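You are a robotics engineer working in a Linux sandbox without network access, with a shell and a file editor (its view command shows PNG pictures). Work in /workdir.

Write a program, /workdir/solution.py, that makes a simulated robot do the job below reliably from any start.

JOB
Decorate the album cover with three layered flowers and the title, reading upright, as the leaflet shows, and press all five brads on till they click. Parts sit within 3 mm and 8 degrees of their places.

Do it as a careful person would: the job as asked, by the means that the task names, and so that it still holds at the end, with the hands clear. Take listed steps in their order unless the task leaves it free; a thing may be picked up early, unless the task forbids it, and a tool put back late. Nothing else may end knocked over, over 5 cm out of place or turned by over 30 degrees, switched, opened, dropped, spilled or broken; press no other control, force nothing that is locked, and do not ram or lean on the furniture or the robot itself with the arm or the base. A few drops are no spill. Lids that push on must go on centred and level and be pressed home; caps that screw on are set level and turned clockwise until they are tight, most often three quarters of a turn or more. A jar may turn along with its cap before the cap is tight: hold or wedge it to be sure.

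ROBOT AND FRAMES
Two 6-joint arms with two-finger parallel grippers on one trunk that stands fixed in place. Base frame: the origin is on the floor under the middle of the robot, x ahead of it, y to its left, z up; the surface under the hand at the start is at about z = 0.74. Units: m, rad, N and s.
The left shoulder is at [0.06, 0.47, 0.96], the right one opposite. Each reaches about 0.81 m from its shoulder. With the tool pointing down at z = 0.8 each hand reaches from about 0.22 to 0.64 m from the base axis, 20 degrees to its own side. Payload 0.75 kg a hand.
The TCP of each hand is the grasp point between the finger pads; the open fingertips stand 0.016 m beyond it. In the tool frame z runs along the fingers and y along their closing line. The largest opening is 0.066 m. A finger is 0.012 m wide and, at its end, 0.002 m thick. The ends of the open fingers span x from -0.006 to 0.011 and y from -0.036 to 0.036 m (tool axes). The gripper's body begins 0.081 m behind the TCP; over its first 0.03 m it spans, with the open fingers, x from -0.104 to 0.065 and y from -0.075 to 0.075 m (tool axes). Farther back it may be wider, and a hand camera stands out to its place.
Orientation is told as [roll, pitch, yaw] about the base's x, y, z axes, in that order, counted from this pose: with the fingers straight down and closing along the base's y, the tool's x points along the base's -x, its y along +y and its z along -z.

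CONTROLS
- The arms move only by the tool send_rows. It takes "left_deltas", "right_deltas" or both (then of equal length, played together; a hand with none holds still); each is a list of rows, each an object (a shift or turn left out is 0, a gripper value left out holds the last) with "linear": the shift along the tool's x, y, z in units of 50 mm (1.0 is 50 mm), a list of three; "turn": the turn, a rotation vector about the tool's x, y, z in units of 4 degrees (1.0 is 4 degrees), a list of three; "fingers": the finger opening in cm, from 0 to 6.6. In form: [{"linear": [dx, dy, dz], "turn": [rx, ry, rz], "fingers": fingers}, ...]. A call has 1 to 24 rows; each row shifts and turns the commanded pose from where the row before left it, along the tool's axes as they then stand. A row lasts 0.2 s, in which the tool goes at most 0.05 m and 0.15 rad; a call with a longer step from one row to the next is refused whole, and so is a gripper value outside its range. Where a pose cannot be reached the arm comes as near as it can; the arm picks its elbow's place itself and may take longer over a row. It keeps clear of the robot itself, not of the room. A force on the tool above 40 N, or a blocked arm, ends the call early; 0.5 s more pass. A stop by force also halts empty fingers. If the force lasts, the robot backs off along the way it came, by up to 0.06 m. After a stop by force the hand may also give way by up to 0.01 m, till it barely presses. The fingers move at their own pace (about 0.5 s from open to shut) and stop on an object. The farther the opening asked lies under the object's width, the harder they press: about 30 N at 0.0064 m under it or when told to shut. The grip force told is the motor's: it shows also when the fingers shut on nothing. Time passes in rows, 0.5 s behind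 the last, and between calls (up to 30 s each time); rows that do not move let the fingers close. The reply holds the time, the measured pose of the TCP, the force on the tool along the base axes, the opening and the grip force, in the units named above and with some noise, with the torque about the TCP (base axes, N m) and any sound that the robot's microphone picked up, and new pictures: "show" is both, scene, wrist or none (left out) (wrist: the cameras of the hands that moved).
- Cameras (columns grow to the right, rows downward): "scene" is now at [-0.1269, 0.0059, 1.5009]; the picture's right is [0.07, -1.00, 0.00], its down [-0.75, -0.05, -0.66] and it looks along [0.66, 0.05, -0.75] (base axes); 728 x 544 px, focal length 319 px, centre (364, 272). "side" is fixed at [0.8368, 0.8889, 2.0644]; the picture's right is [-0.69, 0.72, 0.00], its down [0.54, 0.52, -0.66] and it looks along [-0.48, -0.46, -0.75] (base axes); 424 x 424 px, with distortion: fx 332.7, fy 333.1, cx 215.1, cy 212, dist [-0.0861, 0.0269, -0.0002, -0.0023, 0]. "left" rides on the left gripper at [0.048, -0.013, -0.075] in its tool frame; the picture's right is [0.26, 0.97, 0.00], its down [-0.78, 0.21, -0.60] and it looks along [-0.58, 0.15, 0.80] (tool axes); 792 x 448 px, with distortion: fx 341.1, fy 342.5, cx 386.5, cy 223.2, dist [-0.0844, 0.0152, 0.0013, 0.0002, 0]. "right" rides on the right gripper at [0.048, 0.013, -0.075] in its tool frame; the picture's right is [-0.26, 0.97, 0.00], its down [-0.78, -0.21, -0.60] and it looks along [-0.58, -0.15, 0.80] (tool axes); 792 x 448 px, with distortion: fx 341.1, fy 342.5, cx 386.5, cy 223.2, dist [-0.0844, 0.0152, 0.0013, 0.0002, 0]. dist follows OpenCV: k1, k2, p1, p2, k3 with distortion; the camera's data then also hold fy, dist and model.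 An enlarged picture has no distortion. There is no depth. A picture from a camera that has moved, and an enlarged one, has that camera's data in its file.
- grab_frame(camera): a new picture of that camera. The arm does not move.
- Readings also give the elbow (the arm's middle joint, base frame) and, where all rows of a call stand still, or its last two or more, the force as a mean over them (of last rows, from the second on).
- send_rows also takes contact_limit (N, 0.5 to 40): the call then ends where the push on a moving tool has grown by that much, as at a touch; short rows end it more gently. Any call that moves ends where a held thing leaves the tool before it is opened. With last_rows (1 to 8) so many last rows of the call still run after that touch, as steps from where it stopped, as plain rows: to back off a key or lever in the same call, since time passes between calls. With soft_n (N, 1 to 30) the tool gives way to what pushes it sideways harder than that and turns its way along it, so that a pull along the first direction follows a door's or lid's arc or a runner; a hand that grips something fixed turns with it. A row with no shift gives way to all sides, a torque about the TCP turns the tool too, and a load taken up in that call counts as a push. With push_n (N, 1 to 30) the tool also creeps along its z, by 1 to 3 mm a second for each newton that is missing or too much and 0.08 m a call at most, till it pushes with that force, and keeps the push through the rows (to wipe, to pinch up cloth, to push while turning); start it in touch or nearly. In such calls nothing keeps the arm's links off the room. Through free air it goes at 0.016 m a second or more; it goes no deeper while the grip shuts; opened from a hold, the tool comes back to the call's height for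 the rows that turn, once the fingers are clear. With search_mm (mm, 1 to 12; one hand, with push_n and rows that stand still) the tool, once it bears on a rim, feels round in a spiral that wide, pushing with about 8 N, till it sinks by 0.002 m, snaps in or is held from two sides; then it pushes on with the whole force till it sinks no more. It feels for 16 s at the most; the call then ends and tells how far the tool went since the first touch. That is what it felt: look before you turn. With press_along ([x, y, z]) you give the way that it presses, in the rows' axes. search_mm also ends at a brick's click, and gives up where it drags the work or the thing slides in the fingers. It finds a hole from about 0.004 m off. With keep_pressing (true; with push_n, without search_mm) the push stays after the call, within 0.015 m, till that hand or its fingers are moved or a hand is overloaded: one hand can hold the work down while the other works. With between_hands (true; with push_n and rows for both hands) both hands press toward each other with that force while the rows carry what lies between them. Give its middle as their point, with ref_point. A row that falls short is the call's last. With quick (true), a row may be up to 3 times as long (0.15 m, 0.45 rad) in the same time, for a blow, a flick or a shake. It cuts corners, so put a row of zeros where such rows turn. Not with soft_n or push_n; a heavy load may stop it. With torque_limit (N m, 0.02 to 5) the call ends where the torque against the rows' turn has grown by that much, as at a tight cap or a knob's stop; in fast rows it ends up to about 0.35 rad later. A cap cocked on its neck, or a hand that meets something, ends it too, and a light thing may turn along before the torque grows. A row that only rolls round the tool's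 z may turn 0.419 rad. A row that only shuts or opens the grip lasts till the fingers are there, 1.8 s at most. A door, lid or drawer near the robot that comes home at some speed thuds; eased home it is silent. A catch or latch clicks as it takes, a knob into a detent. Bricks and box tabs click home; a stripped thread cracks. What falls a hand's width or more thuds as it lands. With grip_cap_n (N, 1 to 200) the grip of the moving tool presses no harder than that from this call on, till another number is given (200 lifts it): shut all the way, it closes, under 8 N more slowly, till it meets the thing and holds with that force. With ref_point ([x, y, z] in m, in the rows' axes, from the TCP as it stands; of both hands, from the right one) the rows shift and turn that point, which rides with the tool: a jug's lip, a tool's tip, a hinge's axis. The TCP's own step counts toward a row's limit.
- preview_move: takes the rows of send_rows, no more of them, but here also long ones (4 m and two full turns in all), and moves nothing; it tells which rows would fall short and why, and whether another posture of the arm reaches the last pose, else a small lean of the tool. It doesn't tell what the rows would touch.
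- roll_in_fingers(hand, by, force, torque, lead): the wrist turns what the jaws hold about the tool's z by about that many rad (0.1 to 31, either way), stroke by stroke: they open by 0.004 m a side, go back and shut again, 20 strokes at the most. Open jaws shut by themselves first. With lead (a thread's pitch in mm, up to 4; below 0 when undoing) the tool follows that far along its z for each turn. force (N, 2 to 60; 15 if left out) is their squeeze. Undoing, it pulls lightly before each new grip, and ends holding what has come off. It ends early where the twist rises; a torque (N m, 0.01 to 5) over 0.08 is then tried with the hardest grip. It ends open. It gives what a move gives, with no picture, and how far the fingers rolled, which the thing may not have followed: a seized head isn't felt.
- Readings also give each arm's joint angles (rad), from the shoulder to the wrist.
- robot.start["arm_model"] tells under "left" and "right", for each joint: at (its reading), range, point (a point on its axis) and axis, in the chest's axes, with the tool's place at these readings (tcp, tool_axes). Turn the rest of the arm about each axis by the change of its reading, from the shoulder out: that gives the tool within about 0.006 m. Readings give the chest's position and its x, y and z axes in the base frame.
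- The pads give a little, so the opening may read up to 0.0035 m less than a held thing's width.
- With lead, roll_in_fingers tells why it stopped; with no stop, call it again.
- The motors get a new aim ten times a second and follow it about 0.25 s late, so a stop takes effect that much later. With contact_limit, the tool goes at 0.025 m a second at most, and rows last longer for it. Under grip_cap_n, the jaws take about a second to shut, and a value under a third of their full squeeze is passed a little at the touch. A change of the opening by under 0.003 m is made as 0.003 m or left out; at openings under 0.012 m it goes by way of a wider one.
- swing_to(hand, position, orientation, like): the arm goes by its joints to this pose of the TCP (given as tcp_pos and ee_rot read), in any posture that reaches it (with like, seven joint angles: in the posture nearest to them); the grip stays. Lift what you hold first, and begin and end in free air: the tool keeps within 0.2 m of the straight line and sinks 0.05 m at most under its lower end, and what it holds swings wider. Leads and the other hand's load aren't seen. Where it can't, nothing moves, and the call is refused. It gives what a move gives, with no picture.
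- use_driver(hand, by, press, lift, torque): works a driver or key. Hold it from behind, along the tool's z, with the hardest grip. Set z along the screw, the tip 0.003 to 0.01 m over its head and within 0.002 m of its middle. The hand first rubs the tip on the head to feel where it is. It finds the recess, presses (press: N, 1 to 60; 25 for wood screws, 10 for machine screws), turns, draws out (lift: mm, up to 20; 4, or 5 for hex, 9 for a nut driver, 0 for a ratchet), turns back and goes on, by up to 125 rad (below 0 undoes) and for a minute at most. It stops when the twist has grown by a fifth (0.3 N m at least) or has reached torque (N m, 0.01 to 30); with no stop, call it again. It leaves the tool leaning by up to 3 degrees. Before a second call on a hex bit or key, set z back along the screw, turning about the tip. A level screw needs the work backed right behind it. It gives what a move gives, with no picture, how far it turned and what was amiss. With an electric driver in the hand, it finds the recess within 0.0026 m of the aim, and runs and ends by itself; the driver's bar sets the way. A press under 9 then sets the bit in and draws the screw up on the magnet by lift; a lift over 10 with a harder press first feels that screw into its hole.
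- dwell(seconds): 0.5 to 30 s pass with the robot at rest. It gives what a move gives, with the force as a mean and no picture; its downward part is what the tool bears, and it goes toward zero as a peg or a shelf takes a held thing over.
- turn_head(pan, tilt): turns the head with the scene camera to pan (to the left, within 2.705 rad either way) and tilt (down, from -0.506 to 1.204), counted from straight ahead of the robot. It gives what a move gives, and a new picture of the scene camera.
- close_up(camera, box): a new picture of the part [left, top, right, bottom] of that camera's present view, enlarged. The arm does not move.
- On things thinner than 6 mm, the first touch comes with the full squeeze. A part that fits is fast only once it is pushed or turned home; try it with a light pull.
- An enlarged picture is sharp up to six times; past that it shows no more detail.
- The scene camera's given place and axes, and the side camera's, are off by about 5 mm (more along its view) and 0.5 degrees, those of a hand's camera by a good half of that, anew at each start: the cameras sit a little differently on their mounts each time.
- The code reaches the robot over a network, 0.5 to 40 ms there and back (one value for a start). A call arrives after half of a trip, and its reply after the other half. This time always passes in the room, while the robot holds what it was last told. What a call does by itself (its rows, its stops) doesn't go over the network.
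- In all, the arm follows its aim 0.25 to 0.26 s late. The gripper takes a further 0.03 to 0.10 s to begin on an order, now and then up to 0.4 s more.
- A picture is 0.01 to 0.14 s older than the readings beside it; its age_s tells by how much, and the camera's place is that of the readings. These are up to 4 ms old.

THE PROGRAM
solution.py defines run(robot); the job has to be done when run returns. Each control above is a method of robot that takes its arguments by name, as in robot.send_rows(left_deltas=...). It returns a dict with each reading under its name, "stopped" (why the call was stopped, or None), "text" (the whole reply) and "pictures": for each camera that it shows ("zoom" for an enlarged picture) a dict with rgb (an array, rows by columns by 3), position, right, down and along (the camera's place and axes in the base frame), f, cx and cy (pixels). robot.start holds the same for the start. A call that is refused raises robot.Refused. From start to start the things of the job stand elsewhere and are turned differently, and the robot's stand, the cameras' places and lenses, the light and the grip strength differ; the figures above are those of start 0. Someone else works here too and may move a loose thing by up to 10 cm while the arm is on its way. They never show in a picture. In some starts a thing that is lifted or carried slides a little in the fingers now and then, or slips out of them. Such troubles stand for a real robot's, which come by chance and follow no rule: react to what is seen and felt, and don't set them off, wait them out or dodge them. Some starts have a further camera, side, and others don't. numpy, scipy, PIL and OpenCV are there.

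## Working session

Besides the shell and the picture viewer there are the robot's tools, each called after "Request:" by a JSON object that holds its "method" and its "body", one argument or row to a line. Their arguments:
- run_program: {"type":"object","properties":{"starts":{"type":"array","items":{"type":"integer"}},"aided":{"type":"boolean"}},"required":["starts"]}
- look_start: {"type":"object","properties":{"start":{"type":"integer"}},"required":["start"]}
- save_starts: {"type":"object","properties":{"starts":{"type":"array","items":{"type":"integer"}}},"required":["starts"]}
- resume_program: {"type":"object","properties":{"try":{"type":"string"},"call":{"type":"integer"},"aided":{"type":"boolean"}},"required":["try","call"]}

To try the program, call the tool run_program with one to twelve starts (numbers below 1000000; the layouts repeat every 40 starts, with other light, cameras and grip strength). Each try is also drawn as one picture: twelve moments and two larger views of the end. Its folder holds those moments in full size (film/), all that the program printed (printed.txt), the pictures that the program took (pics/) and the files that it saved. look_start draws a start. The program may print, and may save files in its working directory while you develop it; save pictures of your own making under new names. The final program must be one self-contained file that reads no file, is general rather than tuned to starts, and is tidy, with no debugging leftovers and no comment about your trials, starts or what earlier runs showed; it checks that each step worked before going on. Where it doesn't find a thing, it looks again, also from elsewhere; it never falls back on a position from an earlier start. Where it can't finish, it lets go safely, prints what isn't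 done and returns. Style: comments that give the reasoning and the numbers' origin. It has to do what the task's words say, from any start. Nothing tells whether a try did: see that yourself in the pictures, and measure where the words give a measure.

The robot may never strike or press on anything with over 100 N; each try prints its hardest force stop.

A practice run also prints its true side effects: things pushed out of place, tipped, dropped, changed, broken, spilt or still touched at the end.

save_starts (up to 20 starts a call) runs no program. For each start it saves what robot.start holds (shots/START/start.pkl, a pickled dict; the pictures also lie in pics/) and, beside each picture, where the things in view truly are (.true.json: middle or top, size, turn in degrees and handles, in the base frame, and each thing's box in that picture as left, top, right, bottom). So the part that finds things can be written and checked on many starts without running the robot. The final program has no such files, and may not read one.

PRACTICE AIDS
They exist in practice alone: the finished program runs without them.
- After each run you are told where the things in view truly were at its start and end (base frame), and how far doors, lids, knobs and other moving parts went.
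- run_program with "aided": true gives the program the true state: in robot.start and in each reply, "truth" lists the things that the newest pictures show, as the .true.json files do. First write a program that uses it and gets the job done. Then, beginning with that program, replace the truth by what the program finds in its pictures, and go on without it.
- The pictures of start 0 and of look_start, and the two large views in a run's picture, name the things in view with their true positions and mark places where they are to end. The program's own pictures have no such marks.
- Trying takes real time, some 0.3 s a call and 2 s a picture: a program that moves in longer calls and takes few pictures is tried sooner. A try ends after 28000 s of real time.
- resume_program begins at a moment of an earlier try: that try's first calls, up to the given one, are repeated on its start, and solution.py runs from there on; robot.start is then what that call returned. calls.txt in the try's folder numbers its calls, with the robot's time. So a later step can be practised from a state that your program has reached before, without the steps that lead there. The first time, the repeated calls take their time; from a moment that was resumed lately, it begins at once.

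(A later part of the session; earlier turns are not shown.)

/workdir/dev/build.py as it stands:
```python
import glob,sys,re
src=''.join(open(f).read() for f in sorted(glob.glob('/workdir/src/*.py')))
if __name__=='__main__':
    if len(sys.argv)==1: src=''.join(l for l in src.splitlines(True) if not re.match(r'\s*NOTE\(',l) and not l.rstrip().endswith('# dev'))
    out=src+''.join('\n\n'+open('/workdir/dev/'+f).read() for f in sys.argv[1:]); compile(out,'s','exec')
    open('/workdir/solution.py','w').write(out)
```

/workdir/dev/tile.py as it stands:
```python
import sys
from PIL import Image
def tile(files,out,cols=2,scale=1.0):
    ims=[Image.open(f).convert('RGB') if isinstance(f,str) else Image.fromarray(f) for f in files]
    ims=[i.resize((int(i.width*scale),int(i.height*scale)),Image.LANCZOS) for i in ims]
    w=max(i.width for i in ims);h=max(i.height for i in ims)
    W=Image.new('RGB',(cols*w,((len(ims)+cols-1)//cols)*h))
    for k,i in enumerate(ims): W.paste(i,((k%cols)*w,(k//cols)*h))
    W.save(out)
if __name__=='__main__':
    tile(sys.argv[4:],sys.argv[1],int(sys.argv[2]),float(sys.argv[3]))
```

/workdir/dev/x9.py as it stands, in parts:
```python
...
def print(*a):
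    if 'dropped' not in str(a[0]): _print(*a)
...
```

Request:
{"method": "run_program", "body": {
  "starts": [0,11,21,25],
  "aided": true
}}

```text
start 0: the program ran to its end; ended at 109 s after 41 calls; force stops 0; side effects: none; picture: runs/033_start0/film.png
truly, at the start (base frame, m): large paper rosette middle [0.545, 0.295, 0.772], turned -90.0 degrees; large paper rosette middle [0.365, 0.295, 0.772], turned -90.0 degrees; large paper rosette middle [0.455, 0.295, 0.772], turned -90.0 degrees; medium paper rosette middle [0.365, 0.205, 0.772], turned -90.0 degrees; medium paper rosette middle [0.455, 0.205, 0.772], turned -90.0 degrees; medium paper rosette middle [0.545, 0.205, 0.772], turned -90.0 degrees; small paper rosette middle [0.455, -0.22, 0.772], turned -90.0 degrees; small paper rosette middle [0.545, -0.22, 0.772], turned -90.0 degrees; small paper rosette middle [0.365, -0.22, 0.772], turned -90.0 degrees; title plate middle [0.35, 0.03, 0.77], turned -90.0 degrees; copper brad middle [0.448, -0.151, 0.763], turned 9.0 degrees; copper brad middle [0.649, -0.185, 0.745], turned 51.0 degrees; copper brad middle [0.323, -0.156, 0.763], turned -159.0 degrees; copper brad middle [0.392, -0.179, 0.763], turned 116.0 degrees; copper brad middle [0.577, -0.156, 0.763], turned -54.0 degrees; cover project board middle [0.465, 0.03, 0.757], turned -90.0 degrees
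truly, at the end (base frame, m): large paper rosette middle [0.545, 0.295, 0.772], turned -90.0 degrees; large paper rosette middle [0.365, 0.295, 0.772], turned -90.0 degrees; large paper rosette middle [0.455, 0.295, 0.772], turned -90.0 degrees; medium paper rosette middle [0.365, 0.205, 0.772], turned -90.0 degrees; medium paper rosette middle [0.455, 0.205, 0.772], turned -90.0 degrees; medium paper rosette middle [0.545, 0.205, 0.772], turned -90.0 degrees; small paper rosette middle [0.455, -0.22, 0.772], turned -90.0 degrees; small paper rosette middle [0.545, -0.22, 0.772], turned -90.0 degrees; small paper rosette middle [0.365, -0.22, 0.772], turned -90.0 degrees; title plate middle [0.35, 0.03, 0.77], turned -90.0 degrees; copper brad middle [0.448, -0.151, 0.763], turned 9.0 degrees; copper brad middle [0.699, -0.252, 0.745], turned 49.0 degrees; copper brad middle [0.577, -0.156, 0.763], turned -54.0 degrees; fern album cover middle [0.505, 0.03, 0.769], turned -90.0 degrees; flower cover leaflet middle [0.775, 0.06, 0.873], turned -84.0 degrees; cover project board middle [0.465, 0.03, 0.757], turned -90.0 degrees
ception, another exception occurred:

Traceback (most recent call last):
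  File "solution.py", line 1895, in run
    try: _run(r)
         ~~~~^^^
  File "solution.py", line 1809, in run
    job.work()
    ~~~~~~~~^^
  File "solution.py", line 1855, in work
    print('trouble', forced, trouble, round(move.arm.width,1)); NOTE('trouble', text=str(trouble)); part.known=False
                     ^^^^^^
UnboundLocalError: cannot access local variable 'forced' where it is not associated with a value

real 276 cpu 72 {'swing_to': [4, 14], 'turn_head+pic': [1, 3], 'close_up+pic': [6, 5], 'send_rows': [23, 100], 'send_rows+pic': [7, 20]}

start 11: the program ran to its end; ended at 351 s after 171 calls; force stops 0; side effects: none; picture: runs/033_start11/film.png
truly, at the start (base frame, m): large paper rosette middle [0.495, 0.295, 0.772], turned -90.0 degrees; large paper rosette middle [0.315, 0.295, 0.772], turned -90.0 degrees; large paper rosette middle [0.405, 0.295, 0.772], turned -90.0 degrees; medium paper rosette middle [0.315, 0.205, 0.772], turned -90.0 degrees; medium paper rosette middle [0.405, 0.205, 0.772], turned -90.0 degrees; medium paper rosette middle [0.495, 0.205, 0.772], turned -90.0 degrees; small paper rosette middle [0.405, -0.22, 0.772], turned -90.0 degrees; small paper rosette middle [0.495, -0.22, 0.772], turned -90.0 degrees; small paper rosette middle [0.315, -0.22, 0.772], turned -90.0 degrees; title plate middle [0.3, 0.03, 0.77], turned -90.0 degrees; copper brad middle [0.26, -0.217, 0.763], turned -103.0 degrees; copper brad middle [0.531, -0.125, 0.763], turned -84.0 degrees; copper brad middle [0.529, -0.165, 0.763], turned 124.0 degrees; copper brad middle [0.29, -0.073, 0.763], turned 17.0 degrees; copper brad middle [0.615, -0.117, 0.747], turned 46.0 degrees; cover project board middle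 [0.415, 0.03, 0.757], turned -90.0 degrees
truly, at the end (base frame, m): large paper rosette middle [0.495, 0.295, 0.772], turned -90.0 degrees; large paper rosette middle [0.315, 0.295, 0.772], turned -90.0 degrees; large paper rosette middle [0.405, 0.295, 0.772], turned -90.0 degrees; medium paper rosette middle [0.315, 0.205, 0.772], turned -90.0 degrees; medium paper rosette middle [0.405, 0.205, 0.772], turned -90.0 degrees; medium paper rosette middle [0.495, 0.205, 0.772], turned -90.0 degrees; small paper rosette middle [0.405, -0.22, 0.772], turned -90.0 degrees; small paper rosette middle [0.495, -0.22, 0.772], turned -90.0 degrees; small paper rosette middle [0.315, -0.22, 0.772], turned -90.0 degrees; title plate middle [0.3, 0.03, 0.77], turned -90.0 degrees; copper brad middle [0.26, -0.217, 0.763], turned -103.0 degrees; copper brad middle [0.531, -0.125, 0.763], turned -84.0 degrees; copper brad middle [0.529, -0.165, 0.763], turned 124.0 degrees; copper brad middle [0.29, -0.073, 0.763], turned 17.0 degrees; copper brad middle [0.375, -0.011, 0.766], turned -164.0 degrees; cloth middle [0.624, 0.533, 0.746], its own corners [[0.486, 0.635, 0.743], [0.485, 0.428, 0.745], [0.775, 0.453, 0.741], [0.762, 0.591, 0.741]], 59% lying open
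move right 14 1 > 1 forced None miss 5
move right 43 1 > 1 forced 45 miss 5
move left 42 1 > 1 forced 135 miss 3
move right 42 1 > 1 forced 30 miss 4
move right 42 1 > 1 forced 120 miss 13
move right 10 1 > 0 forced None miss 1
OK [-39.6 -40.5   8. ]
real 672 cpu 128 {'swing_to': [8, 24], 'turn_head+pic': [1, 3], 'close_up+pic': [12, 12], 'send_rows': [125, 380], 'send_rows+pic': [25, 62]}

start 21: the program ran to its end; ended at 544 s after 252 calls; force stops 0; side effects: none; picture: runs/033_start21/film.png
truly, at the start (base frame, m): large paper rosette middle [0.545, 0.245, 0.772], turned -90.0 degrees; large paper rosette middle [0.365, 0.245, 0.772], turned -90.0 degrees; large paper rosette middle [0.455, 0.245, 0.772], turned -90.0 degrees; medium paper rosette middle [0.365, 0.155, 0.772], turned -90.0 degrees; medium paper rosette middle [0.455, 0.155, 0.772], turned -90.0 degrees; medium paper rosette middle [0.545, 0.155, 0.772], turned -90.0 degrees; small paper rosette middle [0.455, -0.27, 0.772], turned -90.0 degrees; small paper rosette middle [0.545, -0.27, 0.772], turned -90.0 degrees; small paper rosette middle [0.365, -0.27, 0.772], turned -90.0 degrees; title plate middle [0.35, -0.02, 0.77], turned -90.0 degrees; copper brad middle [0.386, -0.146, 0.763], turned 154.0 degrees; copper brad middle [0.645, -0.092, 0.745], turned 61.0 degrees; copper brad middle [0.344, -0.347, 0.763], turned -1.0 degrees; copper brad middle [0.338, -0.121, 0.763], turned 107.0 degrees; copper brad middle [0.647, -0.295, 0.745], turned -112.0 degrees; cover project board middle [0.465, -0.02, 0.757], turned -90.0 degrees
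truly, at the end (base frame, m): large paper rosette middle [0.545, 0.245, 0.772], turned -90.0 degrees; large paper rosette middle [0.365, 0.245, 0.772], turned -90.0 degrees; large paper rosette middle [0.455, 0.245, 0.772], turned -90.0 degrees; medium paper rosette middle [0.365, 0.155, 0.772], turned -90.0 degrees; medium paper rosette middle [0.455, 0.155, 0.772], turned -90.0 degrees; medium paper rosette middle [0.545, 0.155, 0.772], turned -90.0 degrees; small paper rosette middle [0.455, -0.27, 0.772], turned -90.0 degrees; small paper rosette middle [0.545, -0.27, 0.772], turned -90.0 degrees; small paper rosette middle [0.365, -0.27, 0.772], turned -90.0 degrees; title plate middle [0.35, -0.02, 0.77], turned -90.0 degrees; copper brad middle [0.386, -0.146, 0.763], turned 154.0 degrees; copper brad middle [0.344, -0.347, 0.763], turned -1.0 degrees; copper brad middle [0.338, -0.121, 0.763], turned 107.0 degrees; copper brad middle [0.425, 0.003, 0.766], turned -21.0 degrees; cloth middle [0.674, 0.483, 0.746], its own corners [[0.536, 0.586, 0.743], [0.535, 0.378, 0.745], [0.825, 0.403, 0.741], [0.811, 0.542, 0.741]], 59% lying open
move right 19 2 > 2 forced None miss 2
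move left 14 2 > 1 forced None miss 6
move left 42 1 > 1 forced 135 miss 4
move left 42 1 > 1 forced 60 miss 2
move left 42 1 > 1 forced 150 miss 4
move left 42 1 > 1 forced 45 miss 3
move left 9 1 > 0 forced None miss 3
OK [-40.1  23.2   8. ]
move right 28 0 > 0 forced None miss 3
OK [-122.5   79.2    5. ]
real 1101 cpu 298 {'swing_to': [10, 40], 'turn_head+pic': [1, 3], 'close_up+pic': [24, 22], 'send_rows': [178, 577], 'send_rows+pic': [39, 98]}

start 25: the program ran to its end; ended at 438 s after 222 calls; force stops 0; side effects: none; picture: runs/033_start25/film.png
truly, at the start (base frame, m): large paper rosette middle [0.495, 0.245, 0.772], turned -90.0 degrees; large paper rosette middle [0.315, 0.245, 0.772], turned -90.0 degrees; large paper rosette middle [0.405, 0.245, 0.772], turned -90.0 degrees; medium paper rosette middle [0.315, 0.155, 0.772], turned -90.0 degrees; medium paper rosette middle [0.405, 0.155, 0.772], turned -90.0 degrees; medium paper rosette middle [0.495, 0.155, 0.772], turned -90.0 degrees; small paper rosette middle [0.405, -0.27, 0.772], turned -90.0 degrees; small paper rosette middle [0.495, -0.27, 0.772], turned -90.0 degrees; small paper rosette middle [0.315, -0.27, 0.772], turned -90.0 degrees; title plate middle [0.3, -0.02, 0.77], turned -90.0 degrees; copper brad middle [0.597, -0.196, 0.745], turned 121.0 degrees; copper brad middle [0.341, -0.243, 0.763], turned 27.0 degrees; copper brad middle [0.472, -0.228, 0.763], turned 160.0 degrees; copper brad middle [0.325, -0.172, 0.763], turned 110.0 degrees; cover project board middle [0.415, -0.02, 0.757], turned -90.0 degrees; fern album cover middle [0.455, -0.02, 0.769], turned -90.0 degrees
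truly, at the end (base frame, m): large paper rosette middle [0.495, 0.245, 0.772], turned -90.0 degrees; large paper rosette middle [0.315, 0.245, 0.772], turned -90.0 degrees; large paper rosette middle [0.405, 0.245, 0.772], turned -90.0 degrees; medium paper rosette middle [0.315, 0.155, 0.772], turned -90.0 degrees; medium paper rosette middle [0.405, 0.155, 0.772], turned -90.0 degrees; medium paper rosette middle [0.495, 0.155, 0.772], turned -90.0 degrees; small paper rosette middle [0.405, -0.27, 0.772], turned -90.0 degrees; small paper rosette middle [0.495, -0.27, 0.772], turned -90.0 degrees; small paper rosette middle [0.315, -0.27, 0.772], turned -90.0 degrees; title plate middle [0.3, -0.02, 0.77], turned -90.0 degrees; copper brad middle [0.325, 0.102, 0.763], turned -124.0 degrees; copper brad middle [0.472, -0.228, 0.763], turned 160.0 degrees; cloth middle [0.624, 0.483, 0.746], its own corners [[0.486, 0.585, 0.743], [0.485, 0.378, 0.745], [0.775, 0.403, 0.741], [0.762, 0.541, 0.741]], 59% lying open
move right 19 2 > 2 forced None miss 3
move left 14 2 > 1 forced None miss 0
move left 42 1 > 1 forced 45 miss 4
move left 43 1 > 1 forced 135 miss 4
move left 42 1 > 1 forced 30 miss 5
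move left 42 1 > 1 forced 120 miss 2
move left 13 1 > 1 forced None miss 2
move left 9 1 > 0 forced None miss 2
OK [-90.9 121.8   5. ]
real 810 cpu 139 {'swing_to': [9, 41], 'turn_head+pic': [1, 3], 'close_up+pic': [12, 11], 'send_rows': [169, 473], 'send_rows+pic': [31, 79]}
```

```bash
cd /workdir/dev; ./tlf ../runs/033_start0 | tail -4; cd ..; python dev/build.py; cp solution.py dev/final_034.py; wc -l solution.py; grep -n "NOTE\|# dev\|pickle\|open(" solution.py; awk 'length>110' solution.py | wc -l; python -c "import solution; print('ok')"
```

```text
28 toe hand left toe[ 0.1 1.2 19.5 -0. ] quality 0.86
34 touch hand left miss -0.21 force [-2.3, 2.3, 8.8]
36 MOVE brad 3 12.9 right [ 196. -215.7 -8.4] (180, -36) [-112.7 -86.2 9.6] (140, -36)
41 missing pic 13 pose[ 186.4 -215.7 -13. -0. ] TRUE[ 234. -282. -13.] 139.0 t180
1801 solution.py
0
ok
```

Request:
{"method": "run_program", "body": {
  "starts": [412,413,414,415,416,417,418,419,420,421,422,423]
}}

```text
start 412: the program ran to its end; ended at 854 s after 570 calls; force stops 0; side effects: none; picture: runs/034_start412/film.png
truly, at the start (base frame, m): large paper rosette middle [0.545, 0.195, 0.772], turned -90.0 degrees; large paper rosette middle [0.365, 0.195, 0.772], turned -90.0 degrees; large paper rosette middle [0.455, 0.195, 0.772], turned -90.0 degrees; medium paper rosette middle [0.365, 0.105, 0.772], turned -90.0 degrees; medium paper rosette middle [0.455, 0.105, 0.772], turned -90.0 degrees; medium paper rosette middle [0.545, 0.105, 0.772], turned -90.0 degrees; small paper rosette middle [0.455, -0.32, 0.772], turned -90.0 degrees; small paper rosette middle [0.545, -0.32, 0.772], turned -90.0 degrees; small paper rosette middle [0.365, -0.32, 0.772], turned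 -90.0 degrees; title plate middle [0.35, -0.07, 0.77], turned -90.0 degrees; copper brad middle [0.368, -0.18, 0.763], turned -158.0 degrees; copper brad middle [0.581, -0.215, 0.763], turned 20.0 degrees; copper brad middle [0.302, -0.278, 0.763], turned 166.0 degrees; copper brad middle [0.439, -0.216, 0.763], turned -32.0 degrees; copper brad middle [0.597, -0.261, 0.763], turned -39.0 degrees; cover project board middle [0.465, -0.07, 0.757], turned -90.0 degrees
truly, at the end (base frame, m): large paper rosette middle [0.449, -0.013, 0.763], turned -90.0 degrees; large paper rosette middle [0.555, -0.025, 0.763], turned -91.0 degrees; large paper rosette middle [0.559, -0.125, 0.763], turned -90.0 degrees; medium paper rosette middle [0.45, -0.013, 0.768], turned -89.0 degrees; medium paper rosette middle [0.555, -0.025, 0.768], turned -91.0 degrees; medium paper rosette middle [0.559, -0.126, 0.768], turned -90.0 degrees; small paper rosette middle [0.449, -0.013, 0.772], turned -91.0 degrees; small paper rosette middle [0.554, -0.026, 0.772], turned -90.0 degrees; small paper rosette middle [0.559, -0.126, 0.772], turned -91.0 degrees; title plate middle [0.454, -0.116, 0.763], turned -90.0 degrees; copper brad middle [0.454, -0.079, 0.77], turned -134.0 degrees; copper brad middle [0.454, -0.153, 0.77], turned 176.0 degrees; copper brad middle [0.449, -0.013, 0.78], turned 19.0 degrees; copper brad middle [0.559, -0.126, 0.78], turned -24.0 degrees; cloth middle [0.674, 0.433, 0.746], its own corners [[0.536, 0.535, 0.743], [0.535, 0.328, 0.745], [0.825, 0.353, 0.741], [0.812, 0.491, 0.741]], 59% lying open; cover project board middle [0.465, -0.07, 0.757], turned -90.0 degrees
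Looking again: the brad 3 is no longer where it was seen.

start 413: the program ran to its end; ended at 920 s after 589 calls; force stops 0; side effects: none; picture: runs/034_start413/film.png
truly, at the start (base frame, m): large paper rosette middle [0.545, 0.245, 0.772], turned -90.0 degrees; large paper rosette middle [0.365, 0.245, 0.772], turned -90.0 degrees; large paper rosette middle [0.455, 0.245, 0.772], turned -90.0 degrees; medium paper rosette middle [0.365, 0.155, 0.772], turned -90.0 degrees; medium paper rosette middle [0.455, 0.155, 0.772], turned -90.0 degrees; medium paper rosette middle [0.545, 0.155, 0.772], turned -90.0 degrees; small paper rosette middle [0.455, -0.27, 0.772], turned -90.0 degrees; small paper rosette middle [0.545, -0.27, 0.772], turned -90.0 degrees; small paper rosette middle [0.365, -0.27, 0.772], turned -90.0 degrees; title plate middle [0.35, -0.02, 0.77], turned -90.0 degrees; copper brad middle [0.354, -0.159, 0.763], turned 39.0 degrees; copper brad middle [0.446, -0.156, 0.763], turned 29.0 degrees; copper brad middle [0.627, -0.184, 0.763], turned 117.0 degrees; cover project board middle [0.465, -0.02, 0.757], turned -90.0 degrees; fern album cover middle [0.505, -0.02, 0.769], turned -90.0 degrees
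truly, at the end (base frame, m): large paper rosette middle [0.45, 0.037, 0.763], turned -89.0 degrees; large paper rosette middle [0.554, 0.024, 0.763], turned -90.0 degrees; large paper rosette middle [0.559, -0.076, 0.763], turned -91.0 degrees; medium paper rosette middle [0.449, 0.037, 0.768], turned -90.0 degrees; medium paper rosette middle [0.554, 0.024, 0.768], turned -90.0 degrees; medium paper rosette middle [0.56, -0.076, 0.768], turned -90.0 degrees; small paper rosette middle [0.449, 0.037, 0.772], turned -92.0 degrees; small paper rosette middle [0.554, 0.025, 0.772], turned -90.0 degrees; small paper rosette middle [0.56, -0.076, 0.772], turned -90.0 degrees; title plate middle [0.454, -0.066, 0.763], turned -90.0 degrees; copper brad middle [0.454, -0.029, 0.77], turned 164.0 degrees; copper brad middle [0.449, 0.037, 0.78], turned 109.0 degrees; copper brad middle [0.454, -0.103, 0.77], turned 97.0 degrees; copper brad middle [0.559, -0.076, 0.78], turned 50.0 degrees; copper brad middle [0.554, 0.024, 0.78], turned 118.0 degrees; cloth middle [0.674, 0.483, 0.746], its own corners [[0.536, 0.585, 0.743], [0.535, 0.378, 0.745], [0.825, 0.403, 0.741], [0.812, 0.541, 0.741]], 59% lying open

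start 414: the program ran to its end; ended at 831 s after 569 calls; force stops 0; side effects: none; picture: runs/034_start414/film.png
truly, at the start (base frame, m): large paper rosette middle [0.495, 0.145, 0.772], turned -90.0 degrees; large paper rosette middle [0.315, 0.145, 0.772], turned -90.0 degrees; large paper rosette middle [0.405, 0.145, 0.772], turned -90.0 degrees; medium paper rosette middle [0.315, 0.055, 0.772], turned -90.0 degrees; medium paper rosette middle [0.405, 0.055, 0.772], turned -90.0 degrees; medium paper rosette middle [0.495, 0.055, 0.772], turned -90.0 degrees; small paper rosette middle [0.405, -0.37, 0.772], turned -90.0 degrees; small paper rosette middle [0.495, -0.37, 0.772], turned -90.0 degrees; small paper rosette middle [0.315, -0.37, 0.772], turned -90.0 degrees; title plate middle [0.3, -0.12, 0.77], turned -90.0 degrees; copper brad middle [0.316, -0.333, 0.763], turned 94.0 degrees; copper brad middle [0.578, -0.329, 0.763], turned -90.0 degrees; copper brad middle [0.497, -0.327, 0.763], turned 72.0 degrees; copper brad middle [0.506, -0.25, 0.763], turned -80.0 degrees; cover project board middle [0.415, -0.12, 0.757], turned -90.0 degrees; fern album cover middle [0.455, -0.12, 0.769], turned -90.0 degrees
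truly, at the end (base frame, m): large paper rosette middle [0.4, -0.062, 0.763], turned -90.0 degrees; large paper rosette middle [0.505, -0.076, 0.763], turned -90.0 degrees; large paper rosette middle [0.51, -0.176, 0.763], turned -91.0 degrees; medium paper rosette middle [0.4, -0.063, 0.768], turned -90.0 degrees; medium paper rosette middle [0.504, -0.076, 0.768], turned -91.0 degrees; medium paper rosette middle [0.51, -0.176, 0.768], turned -91.0 degrees; small paper rosette middle [0.4, -0.063, 0.772], turned -91.0 degrees; small paper rosette middle [0.505, -0.076, 0.772], turned -91.0 degrees; small paper rosette middle [0.51, -0.176, 0.772], turned -88.0 degrees; title plate middle [0.404, -0.165, 0.763], turned -90.0 degrees; copper brad middle [0.405, -0.128, 0.77], turned 100.0 degrees; copper brad middle [0.405, -0.202, 0.77], turned 117.0 degrees; copper brad middle [0.505, -0.075, 0.78], turned -55.0 degrees; copper brad middle [0.4, -0.062, 0.78], turned 94.0 degrees; copper brad middle [0.51, -0.175, 0.78], turned -67.0 degrees; cloth middle [0.624, 0.383, 0.746], its own corners [[0.486, 0.485, 0.743], [0.485, 0.278, 0.745], [0.775, 0.303, 0.741], [0.762, 0.441, 0.741]], 59% lying open

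start 415: the program ran to its end; ended at 776 s after 524 calls; force stops 0; side effects: none; picture: runs/034_start415/film.png
truly, at the start (base frame, m): large paper rosette middle [0.495, 0.145, 0.772], turned -90.0 degrees; large paper rosette middle [0.315, 0.145, 0.772], turned -90.0 degrees; large paper rosette middle [0.405, 0.145, 0.772], turned -90.0 degrees; medium paper rosette middle [0.315, 0.055, 0.772], turned -90.0 degrees; medium paper rosette middle [0.405, 0.055, 0.772], turned -90.0 degrees; medium paper rosette middle [0.495, 0.055, 0.772], turned -90.0 degrees; small paper rosette middle [0.405, -0.37, 0.772], turned -90.0 degrees; small paper rosette middle [0.495, -0.37, 0.772], turned -90.0 degrees; small paper rosette middle [0.315, -0.37, 0.772], turned -90.0 degrees; title plate middle [0.3, -0.12, 0.77], turned -90.0 degrees; copper brad middle [0.355, -0.246, 0.763], turned -45.0 degrees; copper brad middle [0.273, -0.354, 0.763], turned 15.0 degrees; copper brad middle [0.26, -0.201, 0.763], turned -176.0 degrees; copper brad middle [0.578, -0.381, 0.763], turned 40.0 degrees; copper brad middle [0.525, -0.312, 0.763], turned 28.0 degrees; cover project board middle [0.415, -0.12, 0.757], turned -90.0 degrees
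truly, at the end (base frame, m): large paper rosette middle [0.399, -0.063, 0.763], turned -90.0 degrees; large paper rosette middle [0.505, -0.076, 0.763], turned -90.0 degrees; large paper rosette middle [0.509, -0.176, 0.763], turned -90.0 degrees; medium paper rosette middle [0.399, -0.063, 0.768], turned -90.0 degrees; medium paper rosette middle [0.505, -0.076, 0.768], turned -90.0 degrees; medium paper rosette middle [0.509, -0.176, 0.768], turned -90.0 degrees; small paper rosette middle [0.399, -0.063, 0.772], turned -90.0 degrees; small paper rosette middle [0.504, -0.076, 0.772], turned -91.0 degrees; small paper rosette middle [0.51, -0.176, 0.772], turned -89.0 degrees; title plate middle [0.404, -0.166, 0.763], turned -90.0 degrees; copper brad middle [0.404, -0.203, 0.77], turned -27.0 degrees; copper brad middle [0.404, -0.129, 0.77], turned 16.0 degrees; copper brad middle [0.399, -0.063, 0.78], turned 154.0 degrees; copper brad middle [0.504, -0.076, 0.78], turned 80.0 degrees; copper brad middle [0.509, -0.176, 0.78], turned 53.0 degrees; cloth middle [0.624, 0.383, 0.746], its own corners [[0.486, 0.485, 0.743], [0.485, 0.278, 0.745], [0.775, 0.303, 0.741], [0.762, 0.441, 0.741]], 59% lying open

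start 416: the program ran to its end; ended at 826 s after 552 calls; force stops 0; side effects: none; picture: runs/034_start416/film.png
truly, at the start (base frame, m): large paper rosette middle [0.495, 0.195, 0.772], turned -90.0 degrees; large paper rosette middle [0.315, 0.195, 0.772], turned -90.0 degrees; large paper rosette middle [0.405, 0.195, 0.772], turned -90.0 degrees; medium paper rosette middle [0.315, 0.105, 0.772], turned -90.0 degrees; medium paper rosette middle [0.405, 0.105, 0.772], turned -90.0 degrees; medium paper rosette middle [0.495, 0.105, 0.772], turned -90.0 degrees; small paper rosette middle [0.405, -0.32, 0.772], turned -90.0 degrees; small paper rosette middle [0.495, -0.32, 0.772], turned -90.0 degrees; small paper rosette middle [0.315, -0.32, 0.772], turned -90.0 degrees; title plate middle [0.3, -0.07, 0.77], turned -90.0 degrees; copper brad middle [0.408, -0.293, 0.763], turned -173.0 degrees; copper brad middle [0.53, -0.2, 0.763], turned -117.0 degrees; copper brad middle [0.46, -0.274, 0.763], turned 92.0 degrees; copper brad middle [0.288, -0.385, 0.763], turned 0.0 degrees; copper brad middle [0.354, -0.284, 0.763], turned 179.0 degrees; cover project board middle [0.415, -0.07, 0.757], turned -90.0 degrees
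truly, at the end (base frame, m): large paper rosette middle [0.399, -0.013, 0.763], turned -90.0 degrees; large paper rosette middle [0.504, -0.026, 0.763], turned -90.0 degrees; large paper rosette middle [0.509, -0.126, 0.763], turned -90.0 degrees; medium paper rosette middle [0.4, -0.012, 0.768], turned -89.0 degrees; medium paper rosette middle [0.504, -0.026, 0.768], turned -89.0 degrees; medium paper rosette middle [0.509, -0.126, 0.768], turned -90.0 degrees; small paper rosette middle [0.399, -0.013, 0.772], turned -92.0 degrees; small paper rosette middle [0.504, -0.026, 0.772], turned -91.0 degrees; small paper rosette middle [0.509, -0.126, 0.772], turned -91.0 degrees; title plate middle [0.404, -0.115, 0.763], turned -90.0 degrees; copper brad middle [0.399, -0.013, 0.78], turned -75.0 degrees; copper brad middle [0.504, -0.026, 0.78], turned -103.0 degrees; copper brad middle [0.509, -0.126, 0.78], turned 94.0 degrees; copper brad middle [0.404, -0.153, 0.77], turned 9.0 degrees; copper brad middle [0.404, -0.079, 0.77], turned -156.0 degrees; cloth middle [0.624, 0.433, 0.746], its own corners [[0.486, 0.535, 0.743], [0.485, 0.328, 0.745], [0.775, 0.353, 0.741], [0.762, 0.491, 0.741]], 59% lying open

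start 417: the program ran to its end; ended at 841 s after 552 calls; force stops 0; side effects: none; picture: runs/034_start417/film.png
truly, at the start (base frame, m): large paper rosette middle [0.545, 0.245, 0.772], turned -90.0 degrees; large paper rosette middle [0.365, 0.245, 0.772], turned -90.0 degrees; large paper rosette middle [0.455, 0.245, 0.772], turned -90.0 degrees; medium paper rosette middle [0.365, 0.155, 0.772], turned -90.0 degrees; medium paper rosette middle [0.455, 0.155, 0.772], turned -90.0 degrees; medium paper rosette middle [0.545, 0.155, 0.772], turned -90.0 degrees; small paper rosette middle [0.455, -0.27, 0.772], turned -90.0 degrees; small paper rosette middle [0.545, -0.27, 0.772], turned -90.0 degrees; small paper rosette middle [0.365, -0.27, 0.772], turned -90.0 degrees; title plate middle [0.35, -0.02, 0.77], turned -90.0 degrees; copper brad middle [0.356, -0.159, 0.763], turned 75.0 degrees; copper brad middle [0.509, -0.23, 0.763], turned 12.0 degrees; copper brad middle [0.398, -0.155, 0.763], turned -142.0 degrees; copper brad middle [0.304, -0.294, 0.763], turned -88.0 degrees; copper brad middle [0.599, -0.148, 0.763], turned -110.0 degrees; cover project board middle [0.465, -0.02, 0.757], turned -90.0 degrees
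truly, at the end (base frame, m): large paper rosette middle [0.449, 0.037, 0.763], turned -89.0 degrees; large paper rosette middle [0.554, 0.024, 0.763], turned -90.0 degrees; large paper rosette middle [0.56, -0.075, 0.763], turned -91.0 degrees; medium paper rosette middle [0.449, 0.038, 0.768], turned -90.0 degrees; medium paper rosette middle [0.555, 0.024, 0.768], turned -90.0 degrees; medium paper rosette middle [0.559, -0.075, 0.768], turned -91.0 degrees; small paper rosette middle [0.449, 0.038, 0.772], turned -90.0 degrees; small paper rosette middle [0.554, 0.024, 0.772], turned -90.0 degrees; small paper rosette middle [0.559, -0.076, 0.772], turned -89.0 degrees; title plate middle [0.454, -0.066, 0.763], turned -90.0 degrees; copper brad middle [0.555, 0.025, 0.78], turned -167.0 degrees; copper brad middle [0.45, 0.038, 0.78], turned 11.0 degrees; copper brad middle [0.455, -0.028, 0.77], turned -131.0 degrees; copper brad middle [0.455, -0.102, 0.77], turned -119.0 degrees; copper brad middle [0.56, -0.075, 0.78], turned -103.0 degrees; cloth middle [0.674, 0.483, 0.746], its own corners [[0.536, 0.585, 0.743], [0.535, 0.378, 0.745], [0.825, 0.403, 0.741], [0.812, 0.541, 0.741]], 59% lying open
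Looking again: the fingers have missed the brad 1.

start 418: the program ran to its end; ended at 928 s after 561 calls; force stops 0; side effects: none; picture: runs/034_start418/film.png
truly, at the start (base frame, m): large paper rosette middle [0.545, 0.295, 0.772], turned -90.0 degrees; large paper rosette middle [0.365, 0.295, 0.772], turned -90.0 degrees; large paper rosette middle [0.455, 0.295, 0.772], turned -90.0 degrees; medium paper rosette middle [0.365, 0.205, 0.772], turned -90.0 degrees; medium paper rosette middle [0.455, 0.205, 0.772], turned -90.0 degrees; medium paper rosette middle [0.545, 0.205, 0.772], turned -90.0 degrees; small paper rosette middle [0.455, -0.22, 0.772], turned -90.0 degrees; small paper rosette middle [0.545, -0.22, 0.772], turned -90.0 degrees; small paper rosette middle [0.365, -0.22, 0.772], turned -90.0 degrees; title plate middle [0.35, 0.03, 0.77], turned -90.0 degrees; copper brad middle [0.332, -0.115, 0.763], turned -109.0 degrees; copper brad middle [0.329, -0.21, 0.763], turned 32.0 degrees; copper brad middle [0.336, -0.291, 0.763], turned 122.0 degrees; copper brad middle [0.436, -0.201, 0.763], turned -60.0 degrees; copper brad middle [0.618, -0.107, 0.763], turned 140.0 degrees; cover project board middle [0.465, 0.03, 0.757], turned -90.0 degrees
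truly, at the end (base frame, m): large paper rosette middle [0.449, 0.087, 0.763], turned -89.0 degrees; large paper rosette middle [0.554, 0.075, 0.763], turned -90.0 degrees; large paper rosette middle [0.559, -0.026, 0.763], turned -91.0 degrees; medium paper rosette middle [0.449, 0.087, 0.768], turned -90.0 degrees; medium paper rosette middle [0.555, 0.074, 0.768], turned -88.0 degrees; medium paper rosette middle [0.559, -0.026, 0.768], turned -90.0 degrees; small paper rosette middle [0.449, 0.087, 0.772], turned -88.0 degrees; small paper rosette middle [0.554, 0.075, 0.772], turned -91.0 degrees; small paper rosette middle [0.56, -0.025, 0.772], turned -90.0 degrees; title plate middle [0.454, -0.016, 0.763], turned -90.0 degrees; copper brad middle [0.555, 0.074, 0.78], turned -82.0 degrees; copper brad middle [0.45, 0.087, 0.78], turned 156.0 degrees; copper brad middle [0.455, 0.021, 0.77], turned -138.0 degrees; copper brad middle [0.56, -0.026, 0.78], turned 30.0 degrees; copper brad middle [0.455, -0.053, 0.77], turned 130.0 degrees; cloth middle [0.674, 0.533, 0.746], its own corners [[0.536, 0.635, 0.743], [0.535, 0.428, 0.745], [0.825, 0.453, 0.741], [0.812, 0.591, 0.741]], 59% lying open
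Looking again: the medium pink rosette is no longer where it was seen.

start 419: the program ran to its end; ended at 802 s after 528 calls; force stops 0; side effects: none; picture: runs/034_start419/film.png
truly, at the start (base frame, m): large paper rosette middle [0.495, 0.245, 0.772], turned -90.0 degrees; large paper rosette middle [0.315, 0.245, 0.772], turned -90.0 degrees; large paper rosette middle [0.405, 0.245, 0.772], turned -90.0 degrees; medium paper rosette middle [0.315, 0.155, 0.772], turned -90.0 degrees; medium paper rosette middle [0.405, 0.155, 0.772], turned -90.0 degrees; medium paper rosette middle [0.495, 0.155, 0.772], turned -90.0 degrees; small paper rosette middle [0.405, -0.27, 0.772], turned -90.0 degrees; small paper rosette middle [0.495, -0.27, 0.772], turned -90.0 degrees; small paper rosette middle [0.315, -0.27, 0.772], turned -90.0 degrees; title plate middle [0.3, -0.02, 0.77], turned -90.0 degrees; copper brad middle [0.376, -0.162, 0.763], turned 44.0 degrees; copper brad middle [0.286, -0.169, 0.763], turned -79.0 degrees; copper brad middle [0.444, -0.16, 0.763], turned -48.0 degrees; copper brad middle [0.287, -0.283, 0.763], turned -9.0 degrees; copper brad middle [0.292, -0.211, 0.763], turned 60.0 degrees; fern album cover middle [0.455, -0.02, 0.769], turned -90.0 degrees
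truly, at the end (base frame, m): large paper rosette middle [0.4, 0.037, 0.763], turned -89.0 degrees; large paper rosette middle [0.505, 0.025, 0.763], turned -90.0 degrees; large paper rosette middle [0.51, -0.075, 0.763], turned -90.0 degrees; medium paper rosette middle [0.4, 0.037, 0.768], turned -90.0 degrees; medium paper rosette middle [0.505, 0.025, 0.768], turned -90.0 degrees; medium paper rosette middle [0.509, -0.076, 0.768], turned -90.0 degrees; small paper rosette middle [0.399, 0.037, 0.772], turned -92.0 degrees; small paper rosette middle [0.504, 0.024, 0.772], turned -90.0 degrees; small paper rosette middle [0.51, -0.076, 0.772], turned -88.0 degrees; title plate middle [0.404, -0.066, 0.763], turned -90.0 degrees; copper brad middle [0.509, -0.076, 0.78], turned 15.0 degrees; copper brad middle [0.504, 0.024, 0.78], turned -108.0 degrees; copper brad middle [0.404, -0.103, 0.77], turned -36.0 degrees; copper brad middle [0.404, -0.029, 0.77], turned 24.0 degrees; cloth middle [0.624, 0.483, 0.746], its own corners [[0.486, 0.585, 0.743], [0.485, 0.378, 0.745], [0.775, 0.403, 0.741], [0.762, 0.541, 0.741]], 59% lying open

start 420: the program ran to its end; ended at 802 s after 532 calls; force stops 0; side effects: none; picture: runs/034_start420/film.png
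truly, at the start (base frame, m): large paper rosette middle [0.495, 0.145, 0.772], turned -90.0 degrees; large paper rosette middle [0.315, 0.145, 0.772], turned -90.0 degrees; large paper rosette middle [0.405, 0.145, 0.772], turned -90.0 degrees; medium paper rosette middle [0.315, 0.055, 0.772], turned -90.0 degrees; medium paper rosette middle [0.405, 0.055, 0.772], turned -90.0 degrees; medium paper rosette middle [0.495, 0.055, 0.772], turned -90.0 degrees; small paper rosette middle [0.405, -0.37, 0.772], turned -90.0 degrees; small paper rosette middle [0.495, -0.37, 0.772], turned -90.0 degrees; small paper rosette middle [0.315, -0.37, 0.772], turned -90.0 degrees; title plate middle [0.3, -0.12, 0.77], turned -90.0 degrees; copper brad middle [0.535, -0.372, 0.763], turned -10.0 degrees; copper brad middle [0.288, -0.324, 0.763], turned 141.0 degrees; copper brad middle [0.431, -0.33, 0.763], turned -2.0 degrees; copper brad middle [0.546, -0.404, 0.763], turned -46.0 degrees; cover project board middle [0.415, -0.12, 0.757], turned -90.0 degrees; fern album cover middle [0.455, -0.12, 0.769], turned -90.0 degrees
truly, at the end (base frame, m): large paper rosette middle [0.399, -0.063, 0.763], turned -89.0 degrees; large paper rosette middle [0.505, -0.075, 0.763], turned -90.0 degrees; large paper rosette middle [0.51, -0.175, 0.763], turned -90.0 degrees; medium paper rosette middle [0.4, -0.063, 0.768], turned -90.0 degrees; medium paper rosette middle [0.505, -0.075, 0.768], turned -89.0 degrees; medium paper rosette middle [0.509, -0.176, 0.768], turned -92.0 degrees; small paper rosette middle [0.399, -0.063, 0.772], turned -90.0 degrees; small paper rosette middle [0.504, -0.076, 0.772], turned -91.0 degrees; small paper rosette middle [0.509,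 -0.176, 0.772], turned -92.0 degrees; title plate middle [0.405, -0.165, 0.763], turned -90.0 degrees; copper brad middle [0.4, -0.062, 0.78], turned 36.0 degrees; copper brad middle [0.404, -0.202, 0.77], turned 151.0 degrees; copper brad middle [0.404, -0.128, 0.77], turned 29.0 degrees; copper brad middle [0.505, -0.075, 0.78], turned 106.0 degrees; copper brad middle [0.509, -0.175, 0.78], turned -11.0 degrees; cloth middle [0.624, 0.383, 0.746], its own corners [[0.486, 0.485, 0.743], [0.485, 0.278, 0.745], [0.775, 0.303, 0.741], [0.762, 0.441, 0.741]], 59% lying open

start 421: the program ran to its end; ended at 1598 s after 1069 calls; force stops 0; side effects: none; picture: runs/034_start421/film.png
truly, at the start (base frame, m): large paper rosette middle [0.545, 0.245, 0.772], turned -90.0 degrees; large paper rosette middle [0.365, 0.245, 0.772], turned -90.0 degrees; large paper rosette middle [0.455, 0.245, 0.772], turned -90.0 degrees; medium paper rosette middle [0.365, 0.155, 0.772], turned -90.0 degrees; medium paper rosette middle [0.455, 0.155, 0.772], turned -90.0 degrees; medium paper rosette middle [0.545, 0.155, 0.772], turned -90.0 degrees; small paper rosette middle [0.455, -0.27, 0.772], turned -90.0 degrees; small paper rosette middle [0.545, -0.27, 0.772], turned -90.0 degrees; small paper rosette middle [0.365, -0.27, 0.772], turned -90.0 degrees; title plate middle [0.35, -0.02, 0.77], turned -90.0 degrees; copper brad middle [0.386, -0.146, 0.763], turned 154.0 degrees; copper brad middle [0.645, -0.092, 0.745], turned 61.0 degrees; copper brad middle [0.344, -0.347, 0.763], turned -1.0 degrees; copper brad middle [0.338, -0.121, 0.763], turned 107.0 degrees; copper brad middle [0.647, -0.295, 0.745], turned -112.0 degrees; cover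 project board middle [0.465, -0.02, 0.757], turned -90.0 degrees
truly, at the end (base frame, m): large paper rosette middle [0.448, 0.037, 0.763], turned -89.0 degrees; large paper rosette middle [0.554, 0.025, 0.763], turned -90.0 degrees; large paper rosette middle [0.559, -0.075, 0.763], turned -90.0 degrees; medium paper rosette middle [0.449, 0.037, 0.768], turned -90.0 degrees; medium paper rosette middle [0.554, 0.025, 0.768], turned -89.0 degrees; medium paper rosette middle [0.559, -0.075, 0.768], turned -90.0 degrees; small paper rosette middle [0.448, 0.037, 0.772], turned -92.0 degrees; small paper rosette middle [0.553, 0.025, 0.772], turned -90.0 degrees; small paper rosette middle [0.558, -0.076, 0.772], turned -88.0 degrees; title plate middle [0.454, -0.066, 0.763], turned -90.0 degrees; copper brad middle [0.559, -0.075, 0.78], turned -86.0 degrees; copper brad middle [0.64, -0.091, 0.745], turned 60.0 degrees; copper brad middle [0.449, 0.038, 0.78], turned 131.0 degrees; copper brad middle [0.554, 0.025, 0.78], turned 127.0 degrees; copper brad middle [0.454, -0.028, 0.77], turned 137.0 degrees; cloth middle [0.674, 0.483, 0.746], its own corners [[0.536, 0.586, 0.743], [0.535, 0.378, 0.745], [0.825, 0.403, 0.741], [0.811, 0.542, 0.741]], 59% lying open
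Looking again: the fingers have missed the brad 4.
Looking again: the right arm did not get through (stopped in row 3 (right hand): the held thing left the tool; the commanded pose is now the measured one).
Looking again: the right hand does not come to rest where it should.
Looking again: the right hand does not come to rest where it should.
Looking again: the right hand does not come to rest where it should.
Looking again: the right hand does not come to rest where it should.
Looking again: the right hand does not come to rest where it should.
Looking again: the right hand does not come to rest where it should.
Looking again: the right hand does not come to rest where it should.
Looking again: the right hand does not come to rest where it should.
Looking again: the right hand does not come to rest where it should.
Looking again: the right hand does not come to rest where it should.
Looking again: the right hand does not come to rest where it should.
Looking again: the right hand does not come to rest where it should.
Looking again: the right hand does not come to rest where it should.
Stopped: the brad 5 could not be put in its place.
Not done: brad 5, the last check of the flowers

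start 422: the program ran to its end; ended at 1084 s after 661 calls; force stops 0; side effects: none; picture: runs/034_start422/film.png
truly, at the start (base frame, m): large paper rosette middle [0.645, 0.295, 0.772], turned -90.0 degrees; large paper rosette middle [0.465, 0.295, 0.772], turned -90.0 degrees; large paper rosette middle [0.555, 0.295, 0.772], turned -90.0 degrees; medium paper rosette middle [0.465, 0.205, 0.772], turned -90.0 degrees; medium paper rosette middle [0.555, 0.205, 0.772], turned -90.0 degrees; medium paper rosette middle [0.645, 0.205, 0.772], turned -90.0 degrees; small paper rosette middle [0.555, -0.22, 0.772], turned -90.0 degrees; small paper rosette middle [0.645, -0.22, 0.772], turned -90.0 degrees; small paper rosette middle [0.465, -0.22, 0.772], turned -90.0 degrees; title plate middle [0.45, 0.03, 0.77], turned -90.0 degrees; copper brad middle [0.483, -0.116, 0.763], turned 124.0 degrees; copper brad middle [0.681, -0.127, 0.763], turned 71.0 degrees; copper brad middle [0.551, -0.196, 0.763], turned -83.0 degrees; copper brad middle [0.412, -0.206, 0.763], turned 66.0 degrees; copper brad middle [0.438, -0.045, 0.763], turned -45.0 degrees
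truly, at the end (base frame, m): large paper rosette middle [0.549, 0.088, 0.763], turned -90.0 degrees; large paper rosette middle [0.654, 0.074, 0.763], turned -90.0 degrees; large paper rosette middle [0.659, -0.025, 0.763], turned 45.0 degrees; medium paper rosette middle [0.549, 0.088, 0.768], turned -90.0 degrees; medium paper rosette middle [0.654, 0.075, 0.768], turned -89.0 degrees; medium paper rosette middle [0.659, -0.025, 0.768], turned 117.0 degrees; small paper rosette middle [0.549, 0.087, 0.772], turned -90.0 degrees; small paper rosette middle [0.654, 0.075, 0.772], turned -90.0 degrees; small paper rosette middle [0.659, -0.026, 0.772], turned 153.0 degrees; title plate middle [0.555, -0.016, 0.763], turned -90.0 degrees; copper brad middle [0.554, -0.052, 0.77], turned 60.0 degrees; copper brad middle [0.554, 0.022, 0.77], turned -13.0 degrees; copper brad middle [0.659, -0.025, 0.78], turned -5.0 degrees; copper brad middle [0.654, 0.075, 0.78], turned -49.0 degrees

start 423: the program ran to its end; ended at 817 s after 540 calls; force stops 0; side effects: none; picture: runs/034_start423/film.png
truly, at the start (base frame, m): large paper rosette middle [0.545, 0.245, 0.772], turned -90.0 degrees; large paper rosette middle [0.365, 0.245, 0.772], turned -90.0 degrees; large paper rosette middle [0.455, 0.245, 0.772], turned -90.0 degrees; medium paper rosette middle [0.365, 0.155, 0.772], turned -90.0 degrees; medium paper rosette middle [0.455, 0.155, 0.772], turned -90.0 degrees; medium paper rosette middle [0.545, 0.155, 0.772], turned -90.0 degrees; small paper rosette middle [0.455, -0.27, 0.772], turned -90.0 degrees; small paper rosette middle [0.545, -0.27, 0.772], turned -90.0 degrees; small paper rosette middle [0.365, -0.27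, 0.772], turned -90.0 degrees; title plate middle [0.35, -0.02, 0.77], turned -90.0 degrees; copper brad middle [0.471, -0.192, 0.763], turned -70.0 degrees; copper brad middle [0.32, -0.185, 0.763], turned -119.0 degrees; copper brad middle [0.616, -0.297, 0.763], turned 152.0 degrees; copper brad middle [0.569, -0.251, 0.763], turned -174.0 degrees; copper brad middle [0.405, -0.209, 0.763], turned -172.0 degrees; cover project board middle [0.465, -0.02, 0.757], turned -90.0 degrees
truly, at the end (base frame, m): large paper rosette middle [0.449, 0.038, 0.763], turned -89.0 degrees; large paper rosette middle [0.555, 0.025, 0.763], turned -91.0 degrees; large paper rosette middle [0.559, -0.076, 0.763], turned -91.0 degrees; medium paper rosette middle [0.45, 0.037, 0.768], turned -90.0 degrees; medium paper rosette middle [0.554, 0.024, 0.768], turned -88.0 degrees; medium paper rosette middle [0.56, -0.076, 0.768], turned -91.0 degrees; small paper rosette middle [0.45, 0.037, 0.772], turned -90.0 degrees; small paper rosette middle [0.554, 0.024, 0.772], turned -88.0 degrees; small paper rosette middle [0.56, -0.076, 0.772], turned -88.0 degrees; title plate middle [0.454, -0.066, 0.763], turned -90.0 degrees; copper brad middle [0.449, 0.037, 0.78], turned -30.0 degrees; copper brad middle [0.455, -0.103, 0.77], turned -109.0 degrees; copper brad middle [0.554, 0.024, 0.78], turned 130.0 degrees; copper brad middle [0.56, -0.076, 0.78], turned -124.0 degrees; copper brad middle [0.454, -0.029, 0.77], turned -132.0 degrees; cloth middle [0.674, 0.483, 0.746], its own corners [[0.536, 0.585, 0.743], [0.535, 0.378, 0.745], [0.825, 0.403, 0.741], [0.812, 0.541, 0.741]], 59% lying open
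```

```bash
cd /workdir; ls runs/034_start421 runs/034_start421/film; ls runs/034_start421/pics | wc -l; ls runs/034_start421/pics/*.png | tail -90 | xargs -n1 basename | tr '\n' ' '; sed -n '1,3p' runs/034_start421/calls.txt | cut -c1-300; ls runs/034_start412/pics/*.png | tail -3
```

```text
runs/034_start421:
calls.txt
film
film.png
pics
printed.txt
solution.py

runs/034_start421/film:
00_0s.png
01_72s.png
02_108s.png
03_178s.png
04_247s.png
05_380s.png
06_524s.png
07_768s.png
08_918s.png
09_1134s.png
10_1323s.png
11_1598s.png
394
414_left.png 426_right.png 430_right.png 434_right.png 436_right.png 439_right.png 443_right.png 446_right.png 456_right.png 462_right.png 466_right.png 468_right.png 474_right.png 478_right.png 480_right.png 494_right.png 497_zoom.png 498_zoom.png 499_zoom.png 500_zoom.png 501_zoom.png 502_zoom.png 505_right.png 508_right.png 512_right.png 516_right.png 525_right.png 528_zoom.png 529_zoom.png 530_zoom.png 531_zoom.png 532_zoom.png 533_zoom.png 535_right.png 541_right.png 544_right.png 557_right.png 560_right.png 565_right.png 578_right.png 580_right.png 584_right.png 588_right.png 590_right.png 597_right.png 602_right.png 604_right.png 615_right.png 618_zoom.png 619_zoom.png 620_zoom.png 621_zoom.png 622_zoom.png 623_zoom.png 627_right.png 629_right.png 631_right.png 633_right.png 635_right.png 656_right.png 667_right.png 669_right.png 672_right.png 703_right.png 705_right.png 708_right.png 739_right.png 741_right.png 745_right.png 775_right.png 777_right.png 780_right.png 812_right.png 814_right.png 817_right.png 847_right.png 850_right.png 853_right.png 884_right.png 886_right.png 889_right.png 920_right.png 922_right.png 925_right.png 956_right.png 958_right.png 962_right.png 993_right.png 995_right.png 997_right.png 1 3.4 s swing_to
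2 6.5 s swing_to
3 7.6 s turn_head
runs/034_start412/pics/613_right.png
runs/034_start412/pics/615_right.png
runs/034_start412/pics/617_right.png
```

```bash
cd /workdir; P=runs/034_start421/pics; python dev/tile.py view/f421.png 2 0.9 $P/631_right.png $P/635_right.png $P/656_right.png $P/667_right.png $P/669_right.png $P/703_right.png; sed -n '600,690p' runs/034_start421/calls.txt | awk '{printf "%s:%s%s ", $1,$2,($4=="send_rows"?"":" "$4)}'; echo; sed -n '640p' runs/034_start421/calls.txt
```

```text
600:1014.2 601:1014.9 602:1015.6 603:1016.3 604:1018.0 605:1018.9 606:1019.7 swing_to 607:1021.8 608:1022.5 609:1023.4 610:1024.8 611:1025.9 612:1031.2 613:1032.6 614:1033.3 615:1036.7 616:1037.4 617:1043.7 618:1044.9 619:1045.6 620:1047.2 621:1048.6 622:1049.7 623:1050.5 624:1051.2 625:1052.4 626:1053.2 627:1053.9 628:1054.6 629:1055.4 630:1056.2 631:1056.9 632:1057.8 633:1058.5 634:1059.3 635:1060.1 636:1060.8 637:1061.5 638:1062.4 639:1063.1 640:1063.9 641:1064.7 642:1065.4 643:1066.1 644:1067.5 645:1068.8 646:1069.9 647:1075.2 648:1076.6 649:1077.3 650:1081.8 651:1082.5 652:1089.2 653:1090.5 654:1091.3 655:1092.8 656:1094.2 657:1095.4 658:1096.1 659:1096.8 660:1097.6 661:1098.3 662:1099.0 663:1099.7 664:1100.5 665:1101.2 666:1101.9 667:1102.7 668:1103.4 669:1104.1 670:1104.8 671:1105.5 672:1106.3 673:1107.0 674:1107.7 675:1108.5 676:1109.2 677:1109.9 678:1110.7 679:1111.7 680:1113.0 681:1114.1 682:1114.8 swing_to 683:1120.2 684:1121.9 685:1122.7 686:1127.2 687:1128.0 688:1134.0 689:1135.4 690:1136.1 
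640 1063.9 s send_rows
```

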